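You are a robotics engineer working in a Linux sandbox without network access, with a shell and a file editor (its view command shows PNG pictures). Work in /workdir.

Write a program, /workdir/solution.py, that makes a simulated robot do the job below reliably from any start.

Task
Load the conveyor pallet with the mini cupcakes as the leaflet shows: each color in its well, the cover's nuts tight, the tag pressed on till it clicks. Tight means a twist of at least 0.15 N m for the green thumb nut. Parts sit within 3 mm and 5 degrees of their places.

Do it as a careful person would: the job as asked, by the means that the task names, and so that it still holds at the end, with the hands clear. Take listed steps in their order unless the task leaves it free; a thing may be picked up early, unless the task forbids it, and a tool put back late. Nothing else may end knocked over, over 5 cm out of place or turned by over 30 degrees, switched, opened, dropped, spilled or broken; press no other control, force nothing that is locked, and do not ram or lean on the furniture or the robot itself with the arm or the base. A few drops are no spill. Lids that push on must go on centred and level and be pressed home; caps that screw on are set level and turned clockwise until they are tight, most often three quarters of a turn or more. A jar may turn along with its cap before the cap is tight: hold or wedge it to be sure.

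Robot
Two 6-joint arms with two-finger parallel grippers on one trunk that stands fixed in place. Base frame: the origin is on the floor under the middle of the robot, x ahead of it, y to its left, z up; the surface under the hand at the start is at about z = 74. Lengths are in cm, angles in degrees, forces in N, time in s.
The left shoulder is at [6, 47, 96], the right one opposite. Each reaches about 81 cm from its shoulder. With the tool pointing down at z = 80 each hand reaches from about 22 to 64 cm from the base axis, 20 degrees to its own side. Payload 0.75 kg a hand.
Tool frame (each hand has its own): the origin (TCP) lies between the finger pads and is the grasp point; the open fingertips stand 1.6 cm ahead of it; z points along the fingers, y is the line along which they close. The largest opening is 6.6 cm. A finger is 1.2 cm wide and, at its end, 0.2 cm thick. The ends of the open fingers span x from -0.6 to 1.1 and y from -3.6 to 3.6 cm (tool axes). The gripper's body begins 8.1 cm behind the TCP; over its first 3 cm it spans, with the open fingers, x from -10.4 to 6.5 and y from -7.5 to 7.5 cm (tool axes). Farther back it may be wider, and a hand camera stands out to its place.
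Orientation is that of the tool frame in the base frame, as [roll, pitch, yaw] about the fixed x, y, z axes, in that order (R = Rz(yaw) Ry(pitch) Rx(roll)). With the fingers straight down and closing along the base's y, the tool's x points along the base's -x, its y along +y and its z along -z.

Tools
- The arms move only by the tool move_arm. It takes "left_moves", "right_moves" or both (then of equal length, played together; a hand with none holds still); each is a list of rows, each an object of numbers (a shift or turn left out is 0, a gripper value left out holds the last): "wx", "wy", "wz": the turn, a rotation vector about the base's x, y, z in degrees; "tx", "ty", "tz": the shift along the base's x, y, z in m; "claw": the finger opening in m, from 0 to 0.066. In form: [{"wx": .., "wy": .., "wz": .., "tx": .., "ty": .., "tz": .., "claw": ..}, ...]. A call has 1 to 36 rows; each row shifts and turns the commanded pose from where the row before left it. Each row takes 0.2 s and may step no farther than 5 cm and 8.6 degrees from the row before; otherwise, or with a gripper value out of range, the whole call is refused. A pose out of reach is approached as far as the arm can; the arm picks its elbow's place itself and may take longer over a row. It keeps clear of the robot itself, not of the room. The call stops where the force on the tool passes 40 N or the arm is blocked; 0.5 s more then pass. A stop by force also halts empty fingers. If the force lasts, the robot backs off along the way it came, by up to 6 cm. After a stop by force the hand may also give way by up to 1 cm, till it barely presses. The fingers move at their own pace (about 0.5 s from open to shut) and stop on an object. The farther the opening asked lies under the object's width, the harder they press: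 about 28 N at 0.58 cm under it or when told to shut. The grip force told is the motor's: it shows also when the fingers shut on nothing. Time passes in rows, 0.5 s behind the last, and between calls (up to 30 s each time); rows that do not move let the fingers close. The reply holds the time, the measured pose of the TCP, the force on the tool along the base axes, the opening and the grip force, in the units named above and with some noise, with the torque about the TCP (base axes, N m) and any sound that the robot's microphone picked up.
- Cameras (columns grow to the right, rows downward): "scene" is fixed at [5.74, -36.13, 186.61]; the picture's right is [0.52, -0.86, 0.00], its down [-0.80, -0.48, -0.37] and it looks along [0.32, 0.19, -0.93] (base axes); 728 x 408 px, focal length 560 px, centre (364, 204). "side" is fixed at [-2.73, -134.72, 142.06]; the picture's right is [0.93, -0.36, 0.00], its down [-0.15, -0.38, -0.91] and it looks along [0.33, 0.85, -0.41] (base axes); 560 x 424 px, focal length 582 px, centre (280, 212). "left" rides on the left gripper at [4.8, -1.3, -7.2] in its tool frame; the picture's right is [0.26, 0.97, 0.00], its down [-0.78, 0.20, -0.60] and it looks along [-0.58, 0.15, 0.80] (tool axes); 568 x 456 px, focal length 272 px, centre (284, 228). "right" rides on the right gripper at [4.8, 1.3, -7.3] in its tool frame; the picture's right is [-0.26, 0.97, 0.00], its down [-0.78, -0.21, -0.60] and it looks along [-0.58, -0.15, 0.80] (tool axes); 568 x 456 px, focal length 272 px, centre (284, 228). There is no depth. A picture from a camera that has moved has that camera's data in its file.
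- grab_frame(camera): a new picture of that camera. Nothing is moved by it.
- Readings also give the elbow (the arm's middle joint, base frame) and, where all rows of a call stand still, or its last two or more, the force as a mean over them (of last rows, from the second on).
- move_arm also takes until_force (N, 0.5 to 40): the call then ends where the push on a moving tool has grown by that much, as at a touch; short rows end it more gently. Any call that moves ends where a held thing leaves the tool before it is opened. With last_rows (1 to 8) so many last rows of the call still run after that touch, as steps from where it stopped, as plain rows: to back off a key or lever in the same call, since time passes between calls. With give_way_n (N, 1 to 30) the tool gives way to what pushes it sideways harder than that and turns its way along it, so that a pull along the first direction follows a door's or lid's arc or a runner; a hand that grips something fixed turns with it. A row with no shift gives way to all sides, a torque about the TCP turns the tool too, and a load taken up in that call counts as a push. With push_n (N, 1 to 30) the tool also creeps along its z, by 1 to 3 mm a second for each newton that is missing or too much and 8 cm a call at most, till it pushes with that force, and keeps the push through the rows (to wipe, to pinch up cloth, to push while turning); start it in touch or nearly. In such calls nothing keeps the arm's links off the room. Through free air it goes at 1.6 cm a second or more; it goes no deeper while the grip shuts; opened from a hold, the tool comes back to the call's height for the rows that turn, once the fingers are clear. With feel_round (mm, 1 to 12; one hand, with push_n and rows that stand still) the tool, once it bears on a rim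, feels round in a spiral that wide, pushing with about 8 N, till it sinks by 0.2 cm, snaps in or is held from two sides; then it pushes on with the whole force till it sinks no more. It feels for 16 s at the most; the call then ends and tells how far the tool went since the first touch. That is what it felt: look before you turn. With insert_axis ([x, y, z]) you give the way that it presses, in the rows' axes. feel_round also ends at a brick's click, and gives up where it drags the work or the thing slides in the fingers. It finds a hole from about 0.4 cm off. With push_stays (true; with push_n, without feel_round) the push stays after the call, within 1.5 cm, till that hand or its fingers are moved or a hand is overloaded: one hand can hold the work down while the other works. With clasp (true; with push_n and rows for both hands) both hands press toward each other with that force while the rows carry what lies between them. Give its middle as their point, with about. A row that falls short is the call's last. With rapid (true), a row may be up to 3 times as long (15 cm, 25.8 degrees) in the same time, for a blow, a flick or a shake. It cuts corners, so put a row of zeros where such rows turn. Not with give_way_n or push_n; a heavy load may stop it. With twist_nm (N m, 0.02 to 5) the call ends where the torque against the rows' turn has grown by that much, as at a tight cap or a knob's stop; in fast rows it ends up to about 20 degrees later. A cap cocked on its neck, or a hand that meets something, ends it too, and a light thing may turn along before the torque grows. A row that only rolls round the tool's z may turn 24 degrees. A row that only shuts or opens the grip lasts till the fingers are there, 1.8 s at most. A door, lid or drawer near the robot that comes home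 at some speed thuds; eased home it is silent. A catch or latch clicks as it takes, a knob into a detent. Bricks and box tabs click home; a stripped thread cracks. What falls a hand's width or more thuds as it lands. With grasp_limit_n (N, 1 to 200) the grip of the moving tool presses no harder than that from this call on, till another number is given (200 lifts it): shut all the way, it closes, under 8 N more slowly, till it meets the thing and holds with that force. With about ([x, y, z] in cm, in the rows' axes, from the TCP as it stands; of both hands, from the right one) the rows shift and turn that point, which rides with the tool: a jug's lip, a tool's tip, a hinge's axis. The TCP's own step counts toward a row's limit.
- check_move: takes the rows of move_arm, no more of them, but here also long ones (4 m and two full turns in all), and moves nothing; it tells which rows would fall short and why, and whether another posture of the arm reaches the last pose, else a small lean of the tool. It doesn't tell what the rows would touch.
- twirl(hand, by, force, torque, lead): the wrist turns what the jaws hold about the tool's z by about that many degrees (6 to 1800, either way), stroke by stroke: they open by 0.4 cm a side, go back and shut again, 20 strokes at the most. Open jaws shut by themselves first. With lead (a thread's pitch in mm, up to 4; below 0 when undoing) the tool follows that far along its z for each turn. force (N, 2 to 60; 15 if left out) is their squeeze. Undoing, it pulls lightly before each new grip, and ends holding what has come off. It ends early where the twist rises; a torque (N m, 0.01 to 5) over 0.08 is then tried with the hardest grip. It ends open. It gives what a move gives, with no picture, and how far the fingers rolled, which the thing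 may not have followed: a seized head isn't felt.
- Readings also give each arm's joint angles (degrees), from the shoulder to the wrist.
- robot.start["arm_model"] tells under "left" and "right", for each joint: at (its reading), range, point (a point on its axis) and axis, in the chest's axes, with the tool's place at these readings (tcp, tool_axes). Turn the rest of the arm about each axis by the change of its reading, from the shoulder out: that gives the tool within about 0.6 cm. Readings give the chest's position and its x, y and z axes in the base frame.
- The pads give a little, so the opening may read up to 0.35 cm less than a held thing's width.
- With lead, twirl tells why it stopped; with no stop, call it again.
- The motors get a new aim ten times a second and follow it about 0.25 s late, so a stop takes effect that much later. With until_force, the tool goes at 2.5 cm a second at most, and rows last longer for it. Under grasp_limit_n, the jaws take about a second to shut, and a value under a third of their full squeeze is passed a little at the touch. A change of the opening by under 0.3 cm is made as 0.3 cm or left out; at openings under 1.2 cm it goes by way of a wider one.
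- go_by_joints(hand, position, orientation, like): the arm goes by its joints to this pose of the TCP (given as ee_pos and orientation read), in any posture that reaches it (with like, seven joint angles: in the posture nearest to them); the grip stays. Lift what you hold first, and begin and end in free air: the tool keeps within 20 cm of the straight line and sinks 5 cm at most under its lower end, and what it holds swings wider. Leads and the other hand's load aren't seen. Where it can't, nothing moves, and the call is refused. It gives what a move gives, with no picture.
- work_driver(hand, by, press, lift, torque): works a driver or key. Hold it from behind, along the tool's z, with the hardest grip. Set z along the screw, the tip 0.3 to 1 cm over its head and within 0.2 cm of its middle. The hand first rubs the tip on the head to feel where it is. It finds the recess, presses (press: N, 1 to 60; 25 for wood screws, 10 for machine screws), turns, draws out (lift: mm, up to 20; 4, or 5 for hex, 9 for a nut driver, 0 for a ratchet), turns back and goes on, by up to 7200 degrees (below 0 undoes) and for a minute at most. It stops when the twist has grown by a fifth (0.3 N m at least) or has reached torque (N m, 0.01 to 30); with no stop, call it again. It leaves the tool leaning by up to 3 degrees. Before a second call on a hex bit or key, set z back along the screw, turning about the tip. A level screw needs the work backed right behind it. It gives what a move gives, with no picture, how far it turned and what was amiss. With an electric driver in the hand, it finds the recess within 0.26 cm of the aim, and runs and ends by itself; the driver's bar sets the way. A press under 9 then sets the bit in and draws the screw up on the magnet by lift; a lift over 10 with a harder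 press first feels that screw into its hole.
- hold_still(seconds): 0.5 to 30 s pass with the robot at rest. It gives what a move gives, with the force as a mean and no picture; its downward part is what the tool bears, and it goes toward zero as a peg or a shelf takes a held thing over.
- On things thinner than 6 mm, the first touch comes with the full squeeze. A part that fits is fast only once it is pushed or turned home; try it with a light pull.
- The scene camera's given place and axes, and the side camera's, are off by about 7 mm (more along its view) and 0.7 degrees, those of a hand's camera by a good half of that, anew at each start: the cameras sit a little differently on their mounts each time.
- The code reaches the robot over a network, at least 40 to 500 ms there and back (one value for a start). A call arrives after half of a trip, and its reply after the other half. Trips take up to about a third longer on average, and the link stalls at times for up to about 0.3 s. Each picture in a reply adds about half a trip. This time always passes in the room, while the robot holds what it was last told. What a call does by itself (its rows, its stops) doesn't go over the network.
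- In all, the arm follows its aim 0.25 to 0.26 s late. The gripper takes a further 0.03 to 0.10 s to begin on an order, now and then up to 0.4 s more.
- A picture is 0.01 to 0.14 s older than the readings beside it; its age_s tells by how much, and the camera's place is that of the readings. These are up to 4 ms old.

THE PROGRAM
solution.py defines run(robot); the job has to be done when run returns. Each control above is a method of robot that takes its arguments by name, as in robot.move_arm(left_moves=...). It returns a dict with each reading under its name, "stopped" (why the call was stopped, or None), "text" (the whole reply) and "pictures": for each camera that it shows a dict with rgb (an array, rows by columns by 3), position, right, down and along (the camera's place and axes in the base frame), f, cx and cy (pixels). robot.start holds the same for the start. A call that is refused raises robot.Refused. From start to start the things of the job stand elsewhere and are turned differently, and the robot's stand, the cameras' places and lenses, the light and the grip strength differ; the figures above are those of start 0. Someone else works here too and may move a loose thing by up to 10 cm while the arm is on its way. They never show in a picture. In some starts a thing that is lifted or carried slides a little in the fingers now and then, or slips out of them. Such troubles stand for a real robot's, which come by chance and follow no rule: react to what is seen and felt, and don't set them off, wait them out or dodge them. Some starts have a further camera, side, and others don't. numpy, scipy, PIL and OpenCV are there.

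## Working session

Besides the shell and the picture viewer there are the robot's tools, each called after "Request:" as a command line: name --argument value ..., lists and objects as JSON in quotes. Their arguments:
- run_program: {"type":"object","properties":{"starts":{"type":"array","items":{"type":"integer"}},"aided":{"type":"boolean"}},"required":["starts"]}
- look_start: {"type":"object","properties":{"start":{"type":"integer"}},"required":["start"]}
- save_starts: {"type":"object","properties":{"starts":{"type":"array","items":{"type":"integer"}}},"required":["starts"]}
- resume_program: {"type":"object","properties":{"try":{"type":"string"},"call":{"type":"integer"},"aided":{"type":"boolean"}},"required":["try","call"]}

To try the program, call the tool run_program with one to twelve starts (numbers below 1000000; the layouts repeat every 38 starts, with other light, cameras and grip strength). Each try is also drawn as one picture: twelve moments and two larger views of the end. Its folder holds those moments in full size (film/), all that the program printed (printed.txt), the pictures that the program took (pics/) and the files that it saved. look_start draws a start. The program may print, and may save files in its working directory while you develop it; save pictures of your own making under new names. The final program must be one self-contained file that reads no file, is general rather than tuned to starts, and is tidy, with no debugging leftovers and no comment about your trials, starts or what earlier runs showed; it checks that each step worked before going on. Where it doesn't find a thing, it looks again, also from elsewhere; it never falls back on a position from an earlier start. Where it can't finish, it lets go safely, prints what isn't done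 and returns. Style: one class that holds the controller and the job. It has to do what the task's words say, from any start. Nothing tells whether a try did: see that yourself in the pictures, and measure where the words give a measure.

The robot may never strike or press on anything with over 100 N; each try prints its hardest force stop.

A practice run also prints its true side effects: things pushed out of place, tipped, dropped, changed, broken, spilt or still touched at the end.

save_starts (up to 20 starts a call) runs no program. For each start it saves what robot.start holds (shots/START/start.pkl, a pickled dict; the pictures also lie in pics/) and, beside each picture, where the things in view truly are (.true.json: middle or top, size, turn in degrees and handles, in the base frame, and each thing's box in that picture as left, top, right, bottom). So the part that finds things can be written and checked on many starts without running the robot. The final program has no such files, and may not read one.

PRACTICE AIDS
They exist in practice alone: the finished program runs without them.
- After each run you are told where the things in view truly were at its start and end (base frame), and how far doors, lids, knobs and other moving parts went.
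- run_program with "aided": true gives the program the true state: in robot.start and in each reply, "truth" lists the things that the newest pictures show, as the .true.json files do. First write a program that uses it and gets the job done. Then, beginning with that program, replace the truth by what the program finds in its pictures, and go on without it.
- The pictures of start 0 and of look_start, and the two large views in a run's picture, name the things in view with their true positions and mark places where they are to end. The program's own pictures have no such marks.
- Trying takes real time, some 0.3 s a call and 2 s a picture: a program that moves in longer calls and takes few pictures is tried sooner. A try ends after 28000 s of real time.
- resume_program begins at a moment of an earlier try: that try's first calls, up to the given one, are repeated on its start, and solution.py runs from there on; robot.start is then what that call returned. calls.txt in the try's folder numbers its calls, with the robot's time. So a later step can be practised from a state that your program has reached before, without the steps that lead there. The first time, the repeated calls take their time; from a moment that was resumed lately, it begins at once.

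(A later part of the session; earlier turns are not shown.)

```bash
cd /workdir && cat src/50_core.py src/55_survey.py
```

```text
# ---------------------------------------------------------------- the controller and the job

class PalletLoader:
    """Keeps one estimate of the arms' errors and of where all things are, and does the job with it."""

    def __init__(self, robot):
        self.robot, self.reply = robot, robot.start
        self.state, self.doubt = np.zeros(0), np.zeros((0, 0))
        self.arms, self.cameras = {}, {}
        for hand in HANDS:
            joints = read_joints(hand, robot.start)
            tool = forward(hand, joints)[0]
            errors = self.add_state(rad(np.r_[DRIFT, [2.0] * 6, 0, 0.1, 0.15, 0.6, 0.6, 0, 0, 0, 0, 0.3, 0.3, 0]))
            self.arms[hand] = SimpleNamespace(joints=joints, command=tool, errors=errors, lag=np.zeros(6),
                                              push=0.0, parked=False,
                                              fingers=self.add_thing("fingers", np.eye(4), [0.03] * 3 + [0] * 3, hand))
            self.cameras[hand] = self.add_thing("camera", inv(tool) @ self.camera_pose(robot.start["pictures"][hand]),
                                                np.r_[0.3, 0.3, 0.5, rad([0.5] * 3)], hand)
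        for name in set(robot.start["pictures"]) - set(HANDS):
            self.cameras[name] = self.add_thing("camera", self.camera_pose(robot.start["pictures"][name]),
                                                np.r_[0.7, 0.7, 1.2, rad([0.8] * 3)])
        self.pallet, self.leaflet = (self.add_thing(kind, None, np.zeros(6)) for kind in ("pallet", "leaflet"))
        self.load = [self.add_thing(seat.kind, None, np.zeros(6), seat=seat) for step in STEPS for seat in step]
        self.nest, self.cover = (part for part in self.load if not part.colour)
        self.parts = [self.nest, self.pallet, self.leaflet, self.cover] + [part for part in self.load if part.colour]
        self.table = self.workplace = self.taken_from = None
        self.clicked = False

    # ------------------------------------------------------------ the estimate

    @staticmethod
    def camera_pose(picture):
        axes = np.stack([picture["right"], picture["down"], picture["along"]], 1)
        return frame(picture["position"], Rotation.from_matrix(axes).as_matrix())

    @property
    def things(self):
        """The parts whose places are known."""
        return [part for part in self.parts if part.base is not None]

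    def add_state(self, spread):
        at = slice(len(self.state), len(self.state) + len(spread))
        self.state, self.doubt = np.pad(self.state, (0, len(spread))), np.pad(self.doubt, (0, len(spread)))
        self.doubt[at, at] = np.diag(np.square(spread))
        return at

    def add_thing(self, kind, base, spread, parent=None, seat=None):
        return SimpleNamespace(at=self.add_state(spread), kind=kind, parent=parent, base=base,
                               seat=seat, colour=seat and seat.colour, done=False)

    def joint_errors(self, hand, joints):
        """How a joint's true angle hangs on the arm's errors: drift, offset, sag and play."""
        torques = gravity_torques(hand, joints)
        return np.hstack([np.eye(6), np.eye(6), np.diag(torques), np.diag(np.tanh(torques / 0.05))])

    def locate(self, what):
        """The pose of a hand's tool or of a thing, and its twist for each number of the state."""
        slope = np.zeros((6, len(self.state)))
        if what is None:
            return np.eye(4), slope
        if isinstance(what, str):
            arm = self.arms[what]
            errors = self.joint_errors(what, arm.joints)
            pose, axes, points = forward(what, arm.joints + errors @ self.state[arm.errors])
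            slope[:, arm.errors] = np.vstack([np.cross(points, axes).T, axes.T]) @ errors
            return pose, slope
        pose, slope = self.locate(what.parent)
        pose = pose @ what.base @ nudge(self.state[what.at])
        slope[:, what.at] = twists(pose)
        return pose, slope

    def pose(self, what):
        return self.locate(what)[0]

    def relation(self, thing, other):
        """The thing's pose in the other's axes, and its step in its own axes for each number of the state."""
        (pose, slope), (other_pose, other_slope) = self.locate(thing), self.locate(other)
        return inv(other_pose) @ pose, inv(twists(pose)) @ (slope - other_slope)

    def attach(self, thing, parent, spread, base=None):
        """From now on the thing rides with the parent: where it is, or anew at the given base."""
        change = np.eye(len(self.state))
        thing.base, change[thing.at] = self.relation(thing, parent) if base is None else (base, 0)
        self.doubt = change @ self.doubt @ change.T
        thing.parent = parent
        self.state[thing.at] = 0
        self.loosen(thing, spread)

    def loosen(self, thing, spread):
        self.doubt[thing.at, thing.at] += np.diag(np.square(spread))

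    def take_readings(self, reply):
        self.reply = reply
        self.clicked |= any(sound in str(reply.get("heard")) for sound in ("snap", "click"))
        for hand, arm in self.arms.items():
            joints = read_joints(hand, reply)
            kept = np.exp(-norm(joints - arm.joints) / rad(40))
            arm.joints = joints
            drift = slice(arm.errors.start, arm.errors.start + 6)
            self.state[drift] *= kept
            self.doubt[drift] *= kept
            self.doubt[:, drift] *= kept
            self.doubt[drift, drift] += (1 - kept ** 2) * np.diag(rad(DRIFT) ** 2)
        return reply

    def opening(self, hand):
        return self.reply[hand + "_grip_width"]

    # ------------------------------------------------------------ looking

    def grab(self, camera):
        return self.robot.grab_frame(camera=camera)["pictures"][camera]

    def look(self, camera, *things):
        """Corrects the estimate by a new picture, and tells for each thing whether it was seen."""
        picture = self.grab(camera)
        return [self.observe(camera, picture, thing) for thing in things]

    def blind_spots(self, camera, picture):
        if camera in HANDS:
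            return finger_mask(picture, self.relation(self.cameras[camera], camera)[0], self.opening(camera))
        return np.zeros(picture["rgb"].shape[:2], np.uint8)

    def observe(self, camera, picture, thing):
        lens = self.cameras[camera]
        mask, eye_pose = self.blind_spots(camera, picture), self.pose(lens)
        others = [(other.kind, inv(self.pose(other))) for other in self.things if other is not thing]

        def hidden(points, pixels, pose):
            if thing.kind == "fingers":
                return np.zeros(len(points), bool)
            return (mask[tuple(pixels.round().astype(int).T[::-1])] > 0) | obscured(
                thing, apply(eye_pose @ pose, points), eye_pose[:3, 3], others)

        pose, _, doubt = self.sighting(thing, lens)
        fit = fit_edges(picture, thing, pose, doubt, hidden)
        if fit and (fit.part < 0.8 or fit.surprise > 20):
            slack = SLACK_HELD if thing.parent in HANDS else SLACK_RESTING
            moved = fit_edges(picture, thing, pose, doubt + np.diag(slack ** 2), hidden)
            if moved and moved.part > max(0.7, fit.part + (0.1 if fit.surprise < 20 else -0.02)) and moved.surprise < 20:
                self.loosen(thing, slack)
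                fit = moved
        self.last_fit = fit
        if fit is None or fit.length < 25:
            return None
        if fit.part < 0.6 or fit.surprise > 25:
            return False
        self.correct(thing, lens, fit.pose, fit.info, fit.pull)
        return True

    def sighting(self, thing, lens):
        """The thing's relation to a camera, and the covariance of that pose in one picture."""
        pose, slope = self.relation(thing, lens)
        shake = inv(twists(pose)) * np.r_[[0.01] * 3, rad([0.03] * 3)]
        return pose, slope, slope @ self.doubt @ slope.T + shake @ shake.T

    def correct(self, thing, lens, seen, info, pull):
        """Takes in a measurement of the thing's pose in the camera's axes, given as normal equations at seen."""
        before = self.state.copy()
        for _ in range(3):
            pose, slope, doubt = self.sighting(thing, lens)
            gain = self.doubt @ slope.T @ inv(np.eye(6) + info @ doubt)
            self.state = before + gain @ (pull - info @ (own_step(seen, pose) + slope @ (before - self.state)))
        self.doubt -= gain @ info @ slope @ self.doubt
        self.doubt = (self.doubt + self.doubt.T) / 2

    # ------------------------------------------------------------ moving

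    def joints_for(self, hand, pose):
        """The joint readings at which the tool truly has this pose."""
        joints = inverse(hand, pose)
        return joints - self.joint_errors(hand, joints) @ self.state[self.arms[hand].errors]

    def play(self, rows, **options):
        """Plays rows for one hand or both. A stop ends the step that is under way."""
        for first in range(0, max(map(len, rows.values())), 36):
            moves = {hand + "_moves": own[first:first + 36] for hand, own in rows.items()}
            reply = self.take_readings(self.robot.move_arm(**moves, **options))
            if reply["stopped"]:
                for hand in rows:
                    self.arms[hand].command = forward(hand, self.arms[hand].joints)[0]
                raise RuntimeError(reply["stopped"])
        return reply

    def lead(self, hand, joints, way):
        """How far the command has to be ahead of each joint, for its load and for its friction on the given way."""
        torques = gravity_torques(hand, joints) + self.arms[hand].push * jacobian(hand, joints)[2] / 100
        return self.arms[hand].lag - SAG * torques + way * (FRICTION + LOAD_FRICTION * np.abs(torques))

    def follow(self, paths, free=False, **options):
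        """Moves each hand along its path. A joint's command leads it by its friction and lets it rest at the end;
        in free air the lead is corrected by where the joint ends."""
        steps, ends = {}, {}
        for hand, poses in paths.items():
            arm = self.arms[hand]
            aim, way, commands = arm.joints.copy(), np.zeros(6), []
            shift = arm.joints - self.joints_for(hand, self.pose(hand))
            for pose in poses:
                joints = self.joints_for(hand, pose) + shift
                due = np.abs(joints - aim) > rad(0.03)
                way[due], aim[due] = np.sign(joints - aim)[due], joints[due]
                commands.append(aim + self.lead(hand, aim, way))
            commands += [commands[-1]] * 2 + [aim + self.lead(hand, aim, 0.0)]
            commands = [arm.command] + [forward(hand, joints)[0] for joints in commands]
            steps[hand] = np.array([pose_error(*pair) for pair in zip(commands[1:], commands)])
            arm.command, arm.parked, ends[hand] = commands[-1], False, (aim, np.abs(way))
        counts = np.ceil(np.max([np.maximum(norm(own[:, :3], axis=1) / 4.9, norm(own[:, 3:], axis=1) / rad(8.5))
                                 for own in steps.values()], 0).clip(1)).astype(int)
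        reply = self.play({hand: [row_of(step) for step in np.repeat(own / counts[:, None], counts, 0)]
                           for hand, own in steps.items()}, **options)
        for hand, (aim, moved) in ends.items():
            self.arms[hand].lag += 0.35 * free * moved * np.clip(aim - self.arms[hand].joints, -0.006, 0.006)
        return reply

    def move(self, hand, *goals, step=3.0, free=True, **options):
        poses = [self.pose(hand)]
        for goal in goals:
            poses += path_between(hand, poses[-1], goal, step)
        return self.follow({hand: poses[1:]}, free, **options)

    def settle(self, hand, goal, within, tries=3):
        for _ in range(tries):
            error = pose_error(goal, self.pose(hand))
            if norm(error[:3]) < within and norm(error[3:]) < within / 12:
                break
            self.move(hand, goal, step=1.0)
        if norm(pose_error(goal, self.pose(hand))[:3]) > 0.9:
            raise RuntimeError(f"the {hand} hand doesn't get to its place")

    def resume_control(self, hand):
        """In free air, gives the arm an outright command for where it is, so that later rows add to a known one."""
        arm = self.arms[hand]
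        arm.command = forward(hand, arm.joints + self.lead(hand, arm.joints, 0.0))[0]
        self.take_readings(self.robot.go_by_joints(
            hand=hand, position=arm.command[:3, 3].tolist(), like=list(self.reply[hand + "_joint angles"]),
            orientation=Rotation.from_matrix(arm.command[:3, :3]).as_euler("xyz", degrees=True).tolist()))

    def grip(self, hand, width, **options):
        """Opens or shuts the fingers, and waits till they are there or stand."""
        self.play({hand: [{"claw": width / 100}]}, **options)
        before = width
        for _ in range(5):
            if abs(self.opening(hand) - before) > 0.15:
                before = self.opening(hand)
                self.play({hand: [{}]})

    def held_by(self, hand):
        return next((thing for thing in self.things if thing.parent == hand), None)

    def obstacles(self, *without):
        return [(thing.kind, self.pose(thing)) for thing in self.things if thing.parent not in HANDS and thing not in without]

    def in_way_of(self, hand):
        return self.obstacles() + [("hand", self.pose(OTHER[hand]))]

    def travel(self, hand, goal):
        """Goes to the goal, up, over and down, as low as is clear of everything."""
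        start, held = self.pose(hand), self.held_by(hand)
        points, obstacles = hand_points(self.opening(hand)), self.in_way_of(hand)
        if held:
            points = np.vstack([points, apply(self.relation(held, hand)[0], footprint(held.kind))])
        for height in np.arange(min(start[2, 3], goal[2, 3]), 112, 1.5):
            over = [raised(pose, max(0, height - pose[2, 3])) for pose in (start, goal)]
            if gaps(over[:1] + path_between(hand, *over, 2.0), points, obstacles).min() > (2.8 if held else 1.5):
                stops = [pose for pose, end in zip(over, (start, goal)) if pose[2, 3] > end[2, 3]]
                return self.move(hand, *stops, goal, step=2.5 if held else 4.0)
        raise RuntimeError(f"the {hand} hand has no clear way")

    def park(self, *hands):
        """Takes the hands back over the robot's own stand, out of the cameras' and each other's way."""
        for hand in hands:
            if not self.arms[hand].parked:
                self.travel(hand, PARKED[hand])
                self.arms[hand].parked = True

    def aim_camera(self, hand, target, distance, least_lean=0, roll=0):
        """Goes to a free pose from which the hand's camera has the target so far away, clear of the fingers.
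        Tells whether there is one."""
        ray = self.relation(self.cameras[hand], hand)[0] @ [*(distance * np.array([0, -0.4, 0.92])), 1]
        for lean in range(least_lean, 66, 4):
            for swing in (0, -25, 25, -50, 50):
                turn = tool_pose((0, 0, 0), bearing(hand, target) + rad(swing), rad(lean))[:3, :3] @ rot_z(rad(roll))
                pose = frame(target - turn @ ray[:3], turn)
                if reachable(hand, pose, 0.3) and gaps([pose], hand_points(OPEN), self.in_way_of(hand)).min() > 3:
                    self.travel(hand, pose)
                    return True
        return False

    # ------------------------------------------------------------ finding the parts

    def spot(self, part, camera, picture, poses):
        """Confirms the part where it was, or else finds it anew at one of the poses. Tells whether it is seen."""
        lens = self.cameras[camera]
        twins = [self.pose(other) for other in self.things if other is not part and part.colour and other.colour == part.colour]
        poses = [pose for pose in poses if all(norm((pose - twin)[:2, 3]) > 2 for twin in twins)]
        if part.base is not None and any(norm((pose - self.pose(part))[:2, 3]) < 1.5 for pose in poses):
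            if self.observe(camera, picture, part):
                return True
        for pose in poses:
            kept = self.state.copy(), self.doubt.copy(), part.base
            self.attach(part, None, np.r_[5, 5, 0.01, rad([0.1, 0.1, 10])], pose)
            seen = self.relation(part, lens)[0]
            ray = np.r_[inv(seen)[:3, 3] / norm(seen[:3, 3]), 0, 0, 0]
            info = (np.diag([1, 1, 1, 0, 0, 130]) - np.outer(ray, ray)) / 0.4 ** 2
            self.correct(part, lens, seen, info, np.zeros(6))
            if self.observe(camera, picture, part):
                return True
            self.state, self.doubt, part.base = kept
        return False

    def search(self, camera, parts):
        """Looks for the parts on the table in one picture, and gives those that it doesn't show."""
        picture, unseen = self.grab(camera), []
        mask, lens = self.blind_spots(camera, picture), self.cameras[camera]
        for part in self.parts:
            if part in parts:
                find = find_by_colour if part.colour else find_by_outline
                if not self.spot(part, camera, picture, find(picture, self.pose(lens), mask, part)):
                    unseen.append(part)
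            if part.base is not None and not part.colour and (part.parent is None or part is self.cover):
                cover_up(mask, picture, self.relation(part, lens)[0], SOLIDS[part.kind])
        return unseen

    def survey(self):
        """Finds all that stands on the table: with the fixed cameras, and then with the hands' own."""
        self.park(*HANDS)
        unseen = [part for part in self.parts if part.parent is None]
        for camera in sorted(set(self.cameras) - set(HANDS)):
            unseen = unseen and self.search(camera, unseen)
        for hand in HANDS:
            for x, y in ((33, 12), (52, 8), (52, 32), (35, 40)):
                if unseen and self.aim_camera(hand, np.array([x, y * SIDE[hand], TABLE]), 34, 10):
                    unseen = self.search(hand, unseen)
            self.park(hand)
        lost = [name_of(part) for part in self.parts if part.base is None and part is not self.leaflet]
        if lost:
            raise RuntimeError("can't find the " + ", the ".join(lost))
        if self.table is None:
            known = np.vstack([apply(pose, footprint(kind)) for kind, pose in self.obstacles()])
            self.table = known[:, :2].min(0), known[:, :2].max(0)

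    def calibrate(self, hand):
        """Shows the pallet to the hand's camera from several sides, and the fingertips before it.
        That tells the errors of the arm and of the camera."""
        target = min(apply(self.pose(self.pallet), [(9, -2, PALLET_TOP), (-9, -2, PALLET_TOP)]),
                     key=lambda place: norm(place - SHOULDER[hand]))
        views = ((34, 15, 0), (27, 10, 65), (27, 10, -65), (27, 35, 0), (22, -5, 0))
        self.park(OTHER[hand])
        self.grip(hand, OPEN)
        seen = [self.look(hand, self.pallet, self.arms[hand].fingers)[0]
                for view in views if self.aim_camera(hand, target, *view)]
        if seen.count(True) < 3:
            raise RuntimeError(f"the {hand} camera doesn't find the pallet")

    def expect(self, hand, *things):
        for thing, seen in zip(things, self.look(hand, *things)):
            if not seen:
                raise RuntimeError(f"the {name_of(thing)} isn't where it should be")
```

```bash
cd /workdir && cat src/60_skills.py
```

```text
    # ------------------------------------------------------------ taking and setting down

    def reach_for(self, hand, thing, hold, opening):
        """Brings the open fingers round a thing, looking at it on the way."""
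        self.grip(hand, opening)
        self.travel(hand, backed(self.pose(thing) @ hold, 9))
        for back in (4.5, 0):
            self.expect(hand, thing)
            self.move(hand, backed(self.pose(thing) @ hold, back), step=1.5)
        self.expect(hand, thing)
        self.settle(hand, self.pose(thing) @ hold, 0.1)

    def holds(self, hand, kind):
        return abs(self.opening(hand) - GRIPS[kind].width) < 0.4 and self.reply[hand + "_grasp_force"] > 1

    def close_on(self, hand, kind):
        self.grip(hand, 0, grasp_limit_n=GRIPS[kind].squeeze)
        if not self.holds(hand, kind):
            raise RuntimeError(f"the {hand} hand has no hold of the {kind}")

    def take(self, part, plan):
        hand = plan.hand
        self.park(OTHER[hand])
        self.reach_for(hand, part, plan.hold, GRIPS[part.kind].opening)
        self.close_on(hand, part.kind)
        self.taken_from = part.parent, self.relation(part, part.parent)[0]
        self.attach(part, hand, np.r_[0.15, 0.15, 0.05, rad([1.2, 1.2, 2])])
        self.move(hand, raised(self.pose(hand), 3), step=1.0)
        self.watch(hand)

    def check_hold(self, hand):
        part = self.held_by(hand)
        if not self.holds(hand, part.kind):
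            raise RuntimeError(f"the {name_of(part)} has left the fingers")
        self.loosen(part, np.r_[0.03, 0.03, 0.03, rad([0.3, 0.3, 0.3])])
        return part

    def watch(self, hand, *marks):
        """Checks how the held part lies in the fingers. Tells whether the picture shows one of the marks, too."""
        part = self.check_hold(hand)
        *shown, held = self.look(hand, *marks, part)
        if held is False:
            raise RuntimeError(f"the {name_of(part)} has shifted in the fingers")
        return any(shown)

    def marks(self):
        """What shows where the pallet is."""
        return [self.pallet] + [self.nest] * (self.nest.done and not self.cover.done)

    def tool_for(self, hand, parent, place, height=0.0):
        """The tool's pose at which the held part is so high over a place, given in the parent's axes."""
        return self.pose(parent) @ raised(place, height) @ inv(self.relation(self.held_by(hand), hand)[0])

    def hover(self, hand, parent, place, high, low):
        """Carries the held part over the place, and brings it down by sight to just above it."""
        marks = self.marks() if parent else []
        self.travel(hand, self.tool_for(hand, parent, place, high))
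        if not self.watch(hand, *marks) and marks:
            raise RuntimeError("the pallet isn't where it should be")
        self.move(hand, self.tool_for(hand, parent, place, low), step=1.2)
        self.watch(hand, *marks)
        self.settle(hand, self.tool_for(hand, parent, place, low), 0.07)

    def lower(self, hand, parent, place, height):
        self.move(hand, self.tool_for(hand, parent, place, height), step=0.5, free=False)

    def let_go(self, hand, parent, place, spread):
        part = self.held_by(hand)
        self.grip(hand, GRIPS[part.kind].opening)
        self.attach(part, parent, spread, place)

    def rise(self, hand, by=5.0):
        self.move(hand, raised(self.pose(hand), by), step=1.5)

    def check_seat(self, hand, part, place, within):
        seen = self.look(hand, *self.marks(), part)[-1]
        if not seen or norm(own_step(place, self.relation(part, self.pallet)[0])[:3]) > within:
            raise RuntimeError(f"the {name_of(part)} doesn't sit in its place")

    def set_down(self, hand, parent, place):
        part = self.held_by(hand)
        self.hover(hand, parent, place, 5.0 if parent else 3.0, 1.7)
        self.lower(hand, parent, place, 0.0)
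        self.let_go(hand, parent, place, np.r_[0.25, 0.25, 0.15 if parent else 0.02, rad([1.5, 1.5, 1.5])])
        self.rise(hand)
        self.expect(hand, part)

    # ------------------------------------------------------------ making room

    def seat_of(self, part, shift=(0, 0, 0)):
        return frame(shift) @ self.pose(self.pallet) @ part.seat.pose

    def loose_parts(self):
        return [part for part in self.load if part.parent is None]

    def pair_up(self, shift=(0, 0, 0)):
        """Gives each of two like parts the seat that suits it better."""
        for pair in combinations(self.loose_parts(), 2):
            if pair[0].colour and pair[0].colour == pair[1].colour:
                kept, swapped = (sum(effort(part.kind, self.pose(part), self.seat_of(owner, shift))
                                     for part, owner in zip(pair, owners)) for owners in (pair, pair[::-1]))
                if swapped < kept - 0.1:
                    pair[0].seat, pair[1].seat = pair[1].seat, pair[0].seat

    def put_aside(self, part, shift=(0, 0, 0), in_the_way=lambda kind, pose: False):
        """Moves a small part to a free spot from which its seat is easy to reach. Tells whether it could."""
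        start, obstacles, radius = self.pose(part), self.obstacles(part), SOLIDS[part.kind][0][2]
        xs, ys = (np.arange(low + radius, high - radius, 1.5) for low, high in zip(*self.table))
        places = np.array([(x, y, TABLE) for x in xs for y in ys])
        room = np.min([sweep_gap(self.pose(self.pallet), shift, places), norm(places - start[:3, 3], axis=1)] + [
            distance_to(SOLIDS[kind], apply(inv(pose), places + UP)) for kind, pose in obstacles], 0) - radius
        seat, tried = self.seat_of(part, shift), []

        def cost(place, gap):
            spot = upright(place)
            return (lean_cost(least_lean(start, spot)) + 2 * effort(part.kind, spot, seat) + 0.15 * max(0, 5.5 - gap) ** 2
                    + 0.02 * norm(place - start[:3, 3]) + 0.2 * max(0, away(nearest_hand(spot), spot) - 54))

        for place, _ in sorted(zip(places[room > 2.4], room[room > 2.4]), key=lambda spot: cost(*spot)):
            if len(tried) < 20 and all(norm(place - old) > 4 for old in tried) and not in_the_way(part.kind, upright(place)):
                tried.append(place)
                plan = plan_carry(part.kind, start, upright(place), obstacles)
                if plan:
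                    self.take(part, plan)
                    self.set_down(plan.hand, None, upright(place) @ plan.turn)
                    return True
        return False

    def fetch(self, part):
        """Takes the part so that it can be seated; gives the hand and the part's place on the pallet."""
        for _ in range(3):
            plan = plan_carry(part.kind, self.pose(part), self.seat_of(part), self.obstacles(part), seating=True)
            if plan:
                self.take(part, plan)
                return plan.hand, part.seat.pose @ plan.turn
            if not part.colour and not plan_carry(part.kind, self.pose(part), self.seat_of(part), [], seating=True):
                self.workplace = None
                break
            nearest = sorted((other for other in self.loose_parts() if other.colour),
                             key=lambda other: norm((self.pose(other) - self.pose(part))[:3, 3]))
            if not any(self.put_aside(other) for other in nearest[:3]):
                break
        raise RuntimeError(f"no hand can bring the {name_of(part)} to its place")

    def stud_reach(self, shift=(0, 0, 0)):
        return max(away(nearest_hand(seat), seat) for seat in (self.seat_of(part, shift) for part in self.load if part.kind == "nut"))

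    def plan_slide(self):
        """How far to slide the pallet, so that upright hands reach its studs and all seats are easy to reach,
        how each hand holds its stud on the way (not at all if it may stay), and whether that place suits all parts."""
        pallet, loose = self.pose(self.pallet), self.loose_parts()
        starts = [self.pose(part) for part in loose]
        outlines = [apply(start, footprint(part.kind)) for part, start in zip(loose, starts)]
        large = self.obstacles(*(thing for thing in self.things if thing.parent or thing.colour), self.pallet)
        walls = np.vstack([np.zeros((1, 3))] + [apply(pose, footprint(kind)) for kind, pose in large])
        costs = {}
        for shift in ((x, y, 0) for x in np.arange(-21, 7, 1.5) for y in np.arange(-24, 25, 1.5)):
            slides, strip = any(shift), apply(pallet, footprint("pallet"))[:, 0].min() + shift[0] - self.table[0][0]
            if slides and (sweep_gap(pallet, shift, walls).min() < 1.5 or strip < 5.3):
                continue
            self.pair_up(shift)
            short = max(0, self.stud_reach(shift) - (55.8 if slides else 57.3))
            costs[shift] = slides + 0.05 * norm(shift) + 20 * (short > 0) + short + sum(
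                effort(part.kind, start, self.seat_of(part, shift)) * (0.5 if part.colour else 1.2)
                + slides * (sweep_gap(pallet, shift, outline).min() < 1.5) for part, start, outline in zip(loose, starts, outlines))
        boxed_in = [(part.kind, start) for part, start in zip(loose, starts)
                    if part.colour and not plan_carry(part.kind, start, start, large)]
        choices = []
        for shift in sorted(costs, key=costs.get):
            holds = self.stud_holds(shift, large) if any(shift) else {}
            if holds is not None:
                plans = [plan_carry(part.kind, start, self.seat_of(part, shift), [], seating=True)
                         for part, start in zip(loose, starts) if not part.colour]
                plans += [plan_carry(kind, start, start, self.once_loaded(shift)) for kind, start in boxed_in]
                choices.append((costs[shift] + 15 * plans.count(None), shift, holds, all(plans)))
                if all(plans) or len(choices) > 30:
                    break
        _, shift, holds, suits = min(choices)
        self.pair_up(shift)
        return np.array(shift), holds, suits

    def stud_holds(self, shift, obstacles):
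        """Each hand's pose in the pallet's axes as it holds the stud on its side for a slide, or None."""
        pallet, holds = self.pose(self.pallet), {}
        for hand, stud in zip(HANDS, sorted((frame((x, y, 0)) for x, y in STUDS), key=lambda stud: -(pallet @ stud)[1, 3])):
            plan = plan_carry("stud", pallet @ stud, frame(shift) @ pallet @ stud, obstacles, hands=[hand])
            if plan is None:
                return None
            holds[hand] = stud @ plan.hold
        return holds

    def once_loaded(self, shift):
        """The large obstacles, as they will be when the pallet has slid and its cover is on."""
        return ([(part.kind, self.seat_of(part, shift)) for part in (self.nest, self.cover)]
                + [("pallet", frame(shift) @ self.pose(self.pallet))] + self.obstacles(self.pallet, *self.load))

    def slide_paths(self, shift, starts):
        count = int(norm(shift) / 0.7) + 3
        return {hand: [frame(shift * part) @ start for part in (1 - np.cos(np.linspace(0, np.pi, count))) / 2]
                for hand, start in starts.items()}

    def slide(self, shift, holds):
        """Draws the pallet over the table, each hand by one of its studs."""
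        self.park(*HANDS)
        for hand, hold in holds.items():
            self.reach_for(hand, self.pallet, hold, GRIPS["stud"].opening)
        for hand in HANDS:
            self.close_on(hand, "stud")
        before = np.mean([self.pose(hand)[:3, 3] for hand in HANDS], 0)
        try:
            self.follow(self.slide_paths(shift, {hand: self.pose(hand) for hand in HANDS}))
        finally:
            went = (np.mean([self.pose(hand)[:3, 3] for hand in HANDS], 0) - before) * (1, 1, 0)
            self.attach(self.pallet, None, np.r_[0.4, 0.4, 0.01, rad([0.1, 0.1, 2])], frame(went) @ self.pose(self.pallet))
        self.follow({hand: [self.pose(hand)] for hand in HANDS})
        for hand in HANDS:
            self.grip(hand, GRIPS["stud"].opening)
        for hand in HANDS:
            self.rise(hand, 8)
            self.expect(hand, self.pallet)

    def clear_up(self, shift, holds):
        """Puts aside the small parts that are in the way of the slide, or that the loaded pallet would cut off."""
        pallet = self.pose(self.pallet)
        hands = sum(self.slide_paths(shift, {hand: pallet @ hold for hand, hold in holds.items()}).values(), [])

        loaded = self.once_loaded(shift)

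        def blocks(kind, pose):
            return bool(holds) and (sweep_gap(pallet, shift, apply(pose, footprint(kind))).min() < 1.5
                                    or gaps(hands, hand_points(GRIPS["stud"].opening), [(kind, pose)]).min() < 0.6)

        def in_the_way(kind, pose):
            plan = not blocks(kind, pose) and plan_carry(kind, pose, pose, loaded)
            return not plan or plan.cost > 9

        for _ in self.load:
            parts = [part for part in self.loose_parts() if part.colour and in_the_way(part.kind, self.pose(part))]
            parts.sort(key=lambda part: (part.kind != "cupcake", -self.pose(part)[1, 3]))
            if not any(self.put_aside(part, shift, in_the_way) for part in parts):
                break
        for part in parts:
            if blocks(part.kind, self.pose(part)):
                raise RuntimeError(f"the {name_of(part)} is in the pallet's way")

    def make_room(self):
        for _ in range(3):
            shift, holds, suits = self.plan_slide()
            self.clear_up(shift, holds)
            if holds:
                self.slide(shift, holds)
            if not holds or suits and self.stud_reach() < 57.5:
                break
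        self.workplace = self.pose(self.pallet)
```

```bash
cd /workdir && cat src/70_job.py src/90_run.py exp_base.py mk.sh e0.py ed.py
```

```text
    # ------------------------------------------------------------ the leaflet's steps

    def fit_plate(self, plate):
        """Puts the nest or the cover over the two studs, while the other hand's camera watches the far one."""
        hand, place = self.fetch(plate)
        helper, top = OTHER[hand], STUD_TOP - SEAT[plate.kind]

        def ear_height():
            """How high the higher ear is; inf if that isn't seen. From right above, the clear cover shows badly."""
            self.check_hold(hand)
            own = self.look(hand, *self.marks(), *[plate] * (plate is self.nest))
            *shown, seen = self.look(helper, *self.marks(), plate)
            if not any(shown + own[:len(shown)]):
                raise RuntimeError("the pallet isn't where it should be")
            ears = apply(self.relation(plate, self.pallet)[0], [(x, y, 0) for x, y in STUDS])
            return np.inf if seen is False else ears[:, 2].max()

        self.travel(hand, self.tool_for(hand, self.pallet, place, 6.5 if plate is self.cover else 4.5))
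        ear = min(apply(self.pose(self.pallet), [(x, y, STUD_TOP) for x, y in STUDS]),
                  key=lambda point: norm(point - SHOULDER[helper]))
        if not self.aim_camera(helper, ear, 19, 25):
            helper = hand
        ear_height()
        self.move(hand, self.tool_for(hand, self.pallet, place, top + 0.9), step=1.2)
        ear_height()
        for _ in range(5):
            self.settle(hand, self.tool_for(hand, self.pallet, place, top + 0.35), 0.07, 4)
            ear_height()
            wiggle = [upright((radius * np.cos(k * np.pi / 4), radius * np.sin(k * np.pi / 4), top - 0.3 - 0.022 * k),
                              rad(3 * radius * np.sin(k * np.pi / 2.7)))
                      for k in range(22) for radius in [0.16 * min(1, k / 6, (21 - k) / 4)]]
            self.move(hand, *(self.tool_for(hand, self.pallet, place @ step) for step in wiggle), step=0.5, free=False)
            if ear_height() < STUD_TOP - 0.4:
                break
        else:
            raise RuntimeError(f"the {plate.kind} doesn't go over the studs")
        self.lower(hand, self.pallet, place, -0.3)
        if ear_height() > SEAT[plate.kind] + 0.4:
            raise RuntimeError(f"the {plate.kind} doesn't go down")
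        self.lower(hand, self.pallet, place, 0.0)
        self.let_go(hand, self.pallet, place, np.r_[0.1, 0.1, 0.1, rad([0.5, 0.3, 0.4])])
        self.rise(hand, 7)
        self.check_seat(helper, plate, place, 0.35)

    def seat_cupcake(self, cupcake):
        hand, place = self.fetch(cupcake)
        self.set_down(hand, self.pallet, place)
        self.check_seat(hand, cupcake, place, 0.6)

    def roll(self, hand, degrees, strokes, squeeze):
        """Strokes about the tool's own axis, clockwise with the fingers shut and back with them open. It ends
        shut after a turn, and gives the twist that the wrist then holds."""
        arm = self.arms[hand]
        forth, back = ([row_of(np.r_[0, 0, 0, arm.command[:3, 2] * rad(way * degrees / 3)])] * 3 + [{}] for way in (1, -1))
        rows = ([{"claw": 0.0}] + forth + [{"claw": TURN_OPENING / 100}] + back) * strokes
        arm.command = arm.command @ upright((0, 0, 0), rad(degrees))
        return self.play({hand: rows[:-5]}, grasp_limit_n=squeeze)[hand + "_moment"][2]

    def screw_on(self, nut):
        """Sets the nut on its stud, and turns it until it is down on the cover and the twist is well over the least."""
        if nut.parent is None:
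            hand, place = self.fetch(nut)
            self.hover(hand, self.pallet, place, 4.5, STUD_TOP - SEAT["nut"] + 0.4)
            self.lower(hand, self.pallet, place, 0.3)
            self.watch(hand, self.pallet)
            self.let_go(hand, self.pallet, raised(place, 0.6), np.r_[0.05, 0.05, 0.15, rad([1, 1, 0])])
        hand = nearest_hand(self.seat_of(nut))

        def hold(height):
            middle = hold_for("nut", 0 if nut.seat.pose[0, 3] < 0 else np.pi, 0)
            return raised(nut.seat.pose, height) @ middle @ upright((0, 0, 0), rad(-STROKE / 2))

        if norm((self.pose(hand) - self.pose(nut))[:3, 3]) > 4:
            self.park(OTHER[hand])
            self.reach_for(hand, nut, inv(self.relation(nut, self.pallet)[0]) @ hold(0.3), GRIPS["nut"].opening)
        twists, squeeze = [], GRIPS["nut"].squeeze
        for _ in range(24):
            self.grip(hand, TURN_OPENING)
            self.loosen(nut, [0.01, 0.01, 0.05, 0, 0, 0])
            if not self.look(hand, self.pallet, nut)[1]:
                raise RuntimeError("the nut isn't on its stud")
            height = self.relation(nut, self.pallet)[0][2, 3] - SEAT["nut"]
            self.settle(hand, self.pose(self.pallet) @ hold(np.clip(height, 0, 0.6)), 0.08)
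            twists.append(self.roll(hand, STROKE, 4 if squeeze < 20 else 1, squeeze))
            gained = twists[-1] - np.median(twists[:5])
            if squeeze > 20 and gained > TIGHT + 0.03:
                break
            squeeze = 25 if gained > 0.1 and height < 0.3 else GRIPS["nut"].squeeze
        else:
            raise RuntimeError("the nut doesn't get tight")
        self.grip(hand, GRIPS["nut"].opening)
        self.rise(hand)
        self.loosen(nut, [0.03, 0.03, 0.15, 0, 0, 0])
        self.check_seat(hand, nut, nut.seat.pose, 0.35)

    def press_on(self, tag):
        """Sets the tag on its pin and presses on it with the shut fingers, harder by steps, until it clicks."""
        if tag.parent is None:
            hand, place = self.fetch(tag)
            self.hover(hand, self.pallet, place, 4.5, PIN_TOP - SEAT["tag"] + 0.4)
            self.lower(hand, self.pallet, place, 0.0)
            self.watch(hand, self.pallet)
            self.let_go(hand, self.pallet, raised(place, 0.1), np.r_[0.1, 0.1, 0.2, rad([2, 2, 0])])
            self.rise(hand, 4)
            self.check_seat(hand, tag, tag.seat.pose, 0.5)
        plan = plan_carry("tag", self.seat_of(tag), self.seat_of(tag), self.obstacles(tag), seating=True)
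        if plan is None:
            raise RuntimeError("no hand reaches the tag")
        hand, tips = plan.hand, inv(self.relation(tag, self.pallet)[0]) @ tag.seat.pose @ frame(turn=plan.hold[:3, :3])
        self.park(OTHER[hand])
        self.reach_for(hand, tag, raised(tips, 2.3) @ frame((-0.3, 0, -TIP)), 0.0)
        self.move(hand, raised(self.pose(hand), -0.45), step=0.3, free=False)
        self.clicked = False
        try:
            for self.arms[hand].push in range(14, 100, 7):
                reply = self.follow({hand: [self.pose(hand)]})
                if self.clicked or norm(reply[hand + "_ft_force"]) > 35:
                    break
        finally:
            self.arms[hand].push = 0.0
        self.rise(hand)
        if not self.clicked:
            raise RuntimeError("the tag hasn't clicked")
        self.grip(hand, GRIPS["tag"].opening)
        self.check_seat(hand, tag, tag.seat.pose, 0.35)

    # ------------------------------------------------------------ the job

    def get_ready(self):
        for hand in HANDS:
            if not self.arms[hand].parked:
                self.resume_control(hand)
                self.move(hand, raised(self.pose(hand), 3), tool_pose([30, 30 * SIDE[hand], 102], rad(-35) * SIDE[hand]),
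                          PARKED[hand], step=4.0)
                self.arms[hand].parked = True
        self.survey()
        for hand in HANDS:
            self.calibrate(hand)

    def fill(self, seats):
        """Fills one more of a step's seats: the hardest to reach first, but last those that need both hands."""
        def rank(part):
            cost = effort(part.kind, self.pose(part), self.seat_of(part))
            return part.parent is None, cost >= 5, -cost

        moved = self.workplace is None or norm((self.pose(self.pallet) - self.workplace)[:3, 3]) > 2
        if moved and self.cover.parent is None:
            self.make_room()
        self.pair_up()
        part = min((part for part in self.load if not part.done and any(part.seat is seat for seat in seats)), key=rank)
        {"nest": self.fit_plate, "cupcake": self.seat_cupcake, "cover": self.fit_plate,
         "nut": self.screw_on, "tag": self.press_on}[part.kind](part)
        part.done = True

    def withdraw(self):
        """Puts back what a hand still holds, and takes the hands away."""
        for hand in sorted(HANDS, key=lambda hand: self.held_by(hand) is not None):
            part = self.held_by(hand)
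            if part and not self.holds(hand, part.kind):
                part.parent = part.base = part = None
            if not self.arms[hand].parked:
                if not part:
                    self.grip(hand, min(OPEN, self.opening(hand) + 1.2))
                self.rise(hand, 4 if self.pose(hand)[2, 3] < 95 else 0)
                self.resume_control(hand)
                if part:
                    self.travel(hand, self.tool_for(hand, *self.taken_from, 2.0))
                    self.look(hand, part)
                    self.lower(hand, *self.taken_from, 0.0)
                    self.let_go(hand, *self.taken_from, SLACK_RESTING)
                    self.rise(hand)
                self.park(hand)

    def attempt(self, step, *arguments):
        """Does a step; after a mishap it puts things back, looks the table over and tries again."""
        for again in range(5):
            try:
                if again:
                    self.withdraw()
                    self.survey()
                step(*arguments)
                return True
            except (RuntimeError, self.robot.Refused) as mishap:
                print(f"At {self.reply['clock']:.0f} s: {mishap}")
        return False

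    def work(self):
        if self.attempt(self.get_ready):
            all(self.attempt(self.fill, step) for step in STEPS for _ in step)
        try:
            self.withdraw()
        except (RuntimeError, self.robot.Refused) as mishap:
            print(f"The hands could not be taken away: {mishap}")
        left = [name_of(part) for part in self.load if not part.done]
        print("Not done: " + ", ".join(left) if left else "The pallet is loaded.")


def run(robot):
    PalletLoader(robot).work()


import pickle,sys,time
TRIES=3
np.set_printoptions(suppress=True,precision=2,linewidth=200)
KIND={'conveyor pallet':'pallet','nest plate':'nest','clear cover':'cover','green thumb nut':'nut','orange tag':'tag'}
MID={'cupcake':2.7,'nut':.8,'tag':.9,'nest':1.8,'cover':3.9,'pallet':1.9}
class Lab(PalletLoader):
    def __init__(s,robot):
        s.log=[]; s.out=open('log.txt','w'); s.truth=robot.start.get('truth'); s.npic=0; s.last_fit=None
        super().__init__(robot)
    def say(s,*a): print(*a,file=s.out,flush=True)
    def where(s):
        f=sys._getframe(2); n=[]
        while f and len(n)<4:
            if f.f_code.co_name not in('move','follow','look','expect','<listcomp>','<genexpr>','grab','play','wrapped','observe'): n.append(f.f_code.co_name)
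            f=f.f_back
        return '<'.join(n[:3])
    def grab(s,c):
        r=s.robot.grab_frame(camera=c); p=r['pictures'][c]; s.truth=r.get('truth'); s.npic+=1
        s.log.append(dict(cam=c,n=s.npic,tag=s.where(),clock=s.reply['clock'],pic={k:v for k,v in p.items() if k!='rgb'},truth=s.truth,fits=[],opening={h:s.opening(h) for h in HANDS}))
        s.note(); return p
    def note(s):
        e=s.log[-1]; e.update(eye=s.pose(s.cameras[e['cam']]),tools={h:s.pose(h) for h in HANDS},things=[(t.kind,t.colour,s.pose(t)) for t in s.things])
    def off(s,t):
        T=[a for a in s.truth or [] if KIND.get(a['name'],'cupcake' if 'mini' in a['name'] else None)==t.kind and (not t.colour or t.colour in a['name'])]
        if not T: return ''
        m=apply(s.pose(t),[0,0,MID[t.kind]]); a=min(T,key=lambda a:norm(m-a['centre']))
        return 'true %s tilt %s off %s'%(a['centre'],a['tilt'],m-a['centre'])
    def observe(s,c,p,t):
        f=super().observe(c,p,t); l=s.last_fit; e=s.log[-1]
        M=s.relation(t,t.parent)[0] if t.parent else None
        s.say('   #%d'%s.npic,e['tag'].split('<')[0],c,name_of(t),'ok' if f else 'BAD',*(('p%.2f l%d s%.0f'%(l.part,l.length,l.surprise),) if l else ()),s.off(t),*(('rel',M[:3,3],'tl %.1f'%np.degrees(np.arccos(min(1,s.pose(t)[2,2])))) if t.parent else ()))
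        e['fits'].append((t.kind,f,l and (l.edge.pixels.astype(np.float32),l.good,None))); s.note()
        return f
    def play(s,rows,**o):
        try: return super().play(rows,**o)
        finally:
            r=s.reply
            if r['stopped'] or r.get('heard') or 'heard' in r['text']: s.say('!!! t%.0f'%r['clock'],s.where(),r['stopped'],r.get('heard'),[l for l in r['text'].split('\n') if 'heard' in l])
    def follow(s,paths,free=False,**o):
        r=super().follow(paths,free,**o)
        for h,ps in paths.items():
            e=pose_error(ps[-1],s.pose(h)); s.say('t%.0f'%r['clock'],s.where(),h,ps[-1][:3,3],'err',e[:3],np.degrees(e[3:]).round(1),'F',r[h+'_ft_force'],'w',r[h+'_grip_width'],'push %d'%s.arms[h].push if s.arms[h].push else '')
        return r
    def close_on(s,h,k):
        try: super().close_on(h,k)
        finally: s.say('GRIP',h,k,s.opening(h),s.reply[h+'_grasp_force'])
    def roll(s,h,*a):
        m=super().roll(h,*a); s.say('ROLL',h,a,m,'w',s.opening(h),'lag %.2f'%np.degrees(inverse(h,s.arms[h].command)[5]-s.arms[h].joints[5]),'F',s.reply[h+'_ft_force']); return m
    def withdraw(s): s.say('== WITHDRAW'); super().withdraw()
    def attempt(s,step,*a):
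        for again in range(TRIES):
            try:
                if again: s.withdraw(); s.survey()
                step(*a); return True
            except (RuntimeError,s.robot.Refused) as m:
                print(f"At {s.reply['clock']:.0f} s: {m}"); s.say('== MISHAP',m)
        return False
    def save(s): pickle.dump(s.log,open('log.pkl','wb'))
def traced(name):
    def wrapped(s,*a,**k):
        s.say('== %s t%.0f'%(name,s.reply['clock']),*[name_of(x) if hasattr(x,'kind') else '%s lean %.0f cost %.1f'%(x.hand,np.degrees(np.arccos(-x.hold[2,2])),x.cost) if hasattr(x,'hold') else x if isinstance(x,np.ndarray) else '' for x in a])
        try: return getattr(PalletLoader,name)(s,*a,**k)
        except Exception as e: s.say('== FAILED',name,repr(e)); raise
    setattr(Lab,name,wrapped)
for n in 'survey calibrate take put_aside slide fit_plate seat_cupcake screw_on press_on'.split(): traced(n)
def run(robot):
    s=Lab(robot)
    try: s.work()
    finally: s.save()
#!/bin/bash
# mk.sh experiment.py  -> solution.py
cat src/*.py exp_base.py $1 > solution.py

import glob
def sub(a,b):
    fs=[f for f in glob.glob('/workdir/src/*.py') if a in open(f).read()]
    assert len(fs)==1 and open(fs[0]).read().count(a)==1,(fs,a)
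    t=open(fs[0]).read(); open(fs[0],'w').write(t.replace(a,b))
def between(a,z,b):
    fs=[f for f in glob.glob('/workdir/src/*.py') if a in open(f).read()]
    assert len(fs)==1 and open(fs[0]).read().count(a)==1,(fs,a)
    t=open(fs[0]).read(); i=t.index(a); j=t.index(z,i) if z else len(t); open(fs[0],'w').write(t[:i]+b+t[j:])
```

```bash
cd /workdir && ls runs | tail -20; for d in runs/024_*; do echo $d; grep -c . $d/log.txt; grep -n "== screw_on\|== press_on\|MISHAP\|!!!" $d/log.txt | head -20; done
```

```text
015_start9
016_start9
017_start9
018_start9
019_start9
020_start9
021_start10
021_start24
021_start7
021_start9
022_start10
023_start10
024_start10
024_start12
024_start24
024_start26
024_start5
024_start9
025_start5
025_start9
runs/024_start10
479
100:== MISHAP the right hand has no hold of the nest
173:!!! t257 grip<close_on<close_on stopped in row 1 (right hand): the held thing left the tool; the commanded pose is now the measured one None []
177:== MISHAP stopped in row 1 (right hand): the held thing left the tool; the commanded pose is now the measured one
203:!!! t281 take<fetch<seat_cupcake stopped in row 1 (right hand): the held thing left the tool; the commanded pose is now the measured one None []
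206:== MISHAP stopped in row 1 (right hand): the held thing left the tool; the commanded pose is now the measured one
293:!!! t387 grip<close_on<close_on stopped in row 1 (right hand): the held thing left the tool; the commanded pose is now the measured one None []
297:== MISHAP stopped in row 1 (right hand): the held thing left the tool; the commanded pose is now the measured one
354:!!! t460 grip<close_on<close_on stopped in row 1 (right hand): the held thing left the tool; the commanded pose is now the measured one None []
358:== MISHAP stopped in row 1 (right hand): the held thing left the tool; the commanded pose is now the measured one
381:!!! t488 grip<close_on<close_on stopped in row 1 (right hand): the held thing left the tool; the commanded pose is now the measured one None []
385:== MISHAP stopped in row 1 (right hand): the held thing left the tool; the commanded pose is now the measured one
450:!!! t577 settle<hover<set_down stopped in row 4 (left hand): the held thing left the tool; the commanded pose is now the measured one None []
452:== MISHAP stopped in row 4 (left hand): the held thing left the tool; the commanded pose is now the measured one
454:!!! t578 rise<withdraw<withdraw stopped in row 1 (left hand): the held thing left the tool; the commanded pose is now the measured one None []
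455:== MISHAP stopped in row 1 (left hand): the held thing left the tool; the commanded pose is now the measured one
478:== MISHAP can't find the white cupcake
runs/024_start12
987
335:== MISHAP the pink cupcake isn't where it should be
357:!!! t485 take<fetch<seat_cupcake stopped in row 4 (right hand): the held thing left the tool; the commanded pose is now the measured one None []
360:== MISHAP stopped in row 4 (right hand): the held thing left the tool; the commanded pose is now the measured one
499:== MISHAP the cover doesn't go over the studs
569:== screw_on t742 green nut
678:== MISHAP the green nut doesn't sit in its place
687:== screw_on t1070 green nut
830:== MISHAP the nut doesn't get tight
839:== screw_on t1588 green nut
984:== MISHAP the nut doesn't get tight
runs/024_start24
220
80:== MISHAP the right hand has no hold of the nest
156:!!! t221 take<fetch<seat_cupcake stopped in row 2 (right hand): the held thing left the tool; the commanded pose is now the measured one None []
159:== MISHAP stopped in row 2 (right hand): the held thing left the tool; the commanded pose is now the measured one
190:!!! t254 grip<close_on<close_on stopped in row 1 (right hand): the held thing left the tool; the commanded pose is now the measured one None []
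194:== MISHAP stopped in row 1 (right hand): the held thing left the tool; the commanded pose is now the measured one
217:== MISHAP the pink cupcake isn't where it should be
runs/024_start26
647
371:== screw_on t525 green nut
475:== MISHAP the green nut doesn't sit in its place
484:== screw_on t839 green nut
586:== MISHAP the green nut doesn't sit in its place
595:== screw_on t1189 green nut
644:== MISHAP the green nut doesn't sit in its place
runs/024_start5
167
97:!!! t170 grip<close_on<close_on stopped in row 1 (right hand): the held thing left the tool; the commanded pose is now the measured one None []
101:== MISHAP stopped in row 1 (right hand): the held thing left the tool; the commanded pose is now the measured one
130:!!! t205 grip<close_on<close_on stopped in row 1 (right hand): the held thing left the tool; the commanded pose is now the measured one None []
134:== MISHAP stopped in row 1 (right hand): the held thing left the tool; the commanded pose is now the measured one
160:!!! t234 grip<close_on<close_on stopped in row 1 (right hand): the held thing left the tool; the commanded pose is now the measured one None []
164:== MISHAP stopped in row 1 (right hand): the held thing left the tool; the commanded pose is now the measured one
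runs/024_start9
141
70:!!! t126 grip<close_on<close_on stopped in row 1 (right hand): the held thing left the tool; the commanded pose is now the measured one None []
74:== MISHAP stopped in row 1 (right hand): the held thing left the tool; the commanded pose is now the measured one
103:!!! t163 grip<close_on<close_on stopped in row 1 (right hand): the held thing left the tool; the commanded pose is now the measured one None []
107:== MISHAP stopped in row 1 (right hand): the held thing left the tool; the commanded pose is now the measured one
134:!!! t198 grip<close_on<close_on stopped in row 1 (right hand): the held thing left the tool; the commanded pose is now the measured one None []
138:== MISHAP stopped in row 1 (right hand): the held thing left the tool; the commanded pose is now the measured one
```

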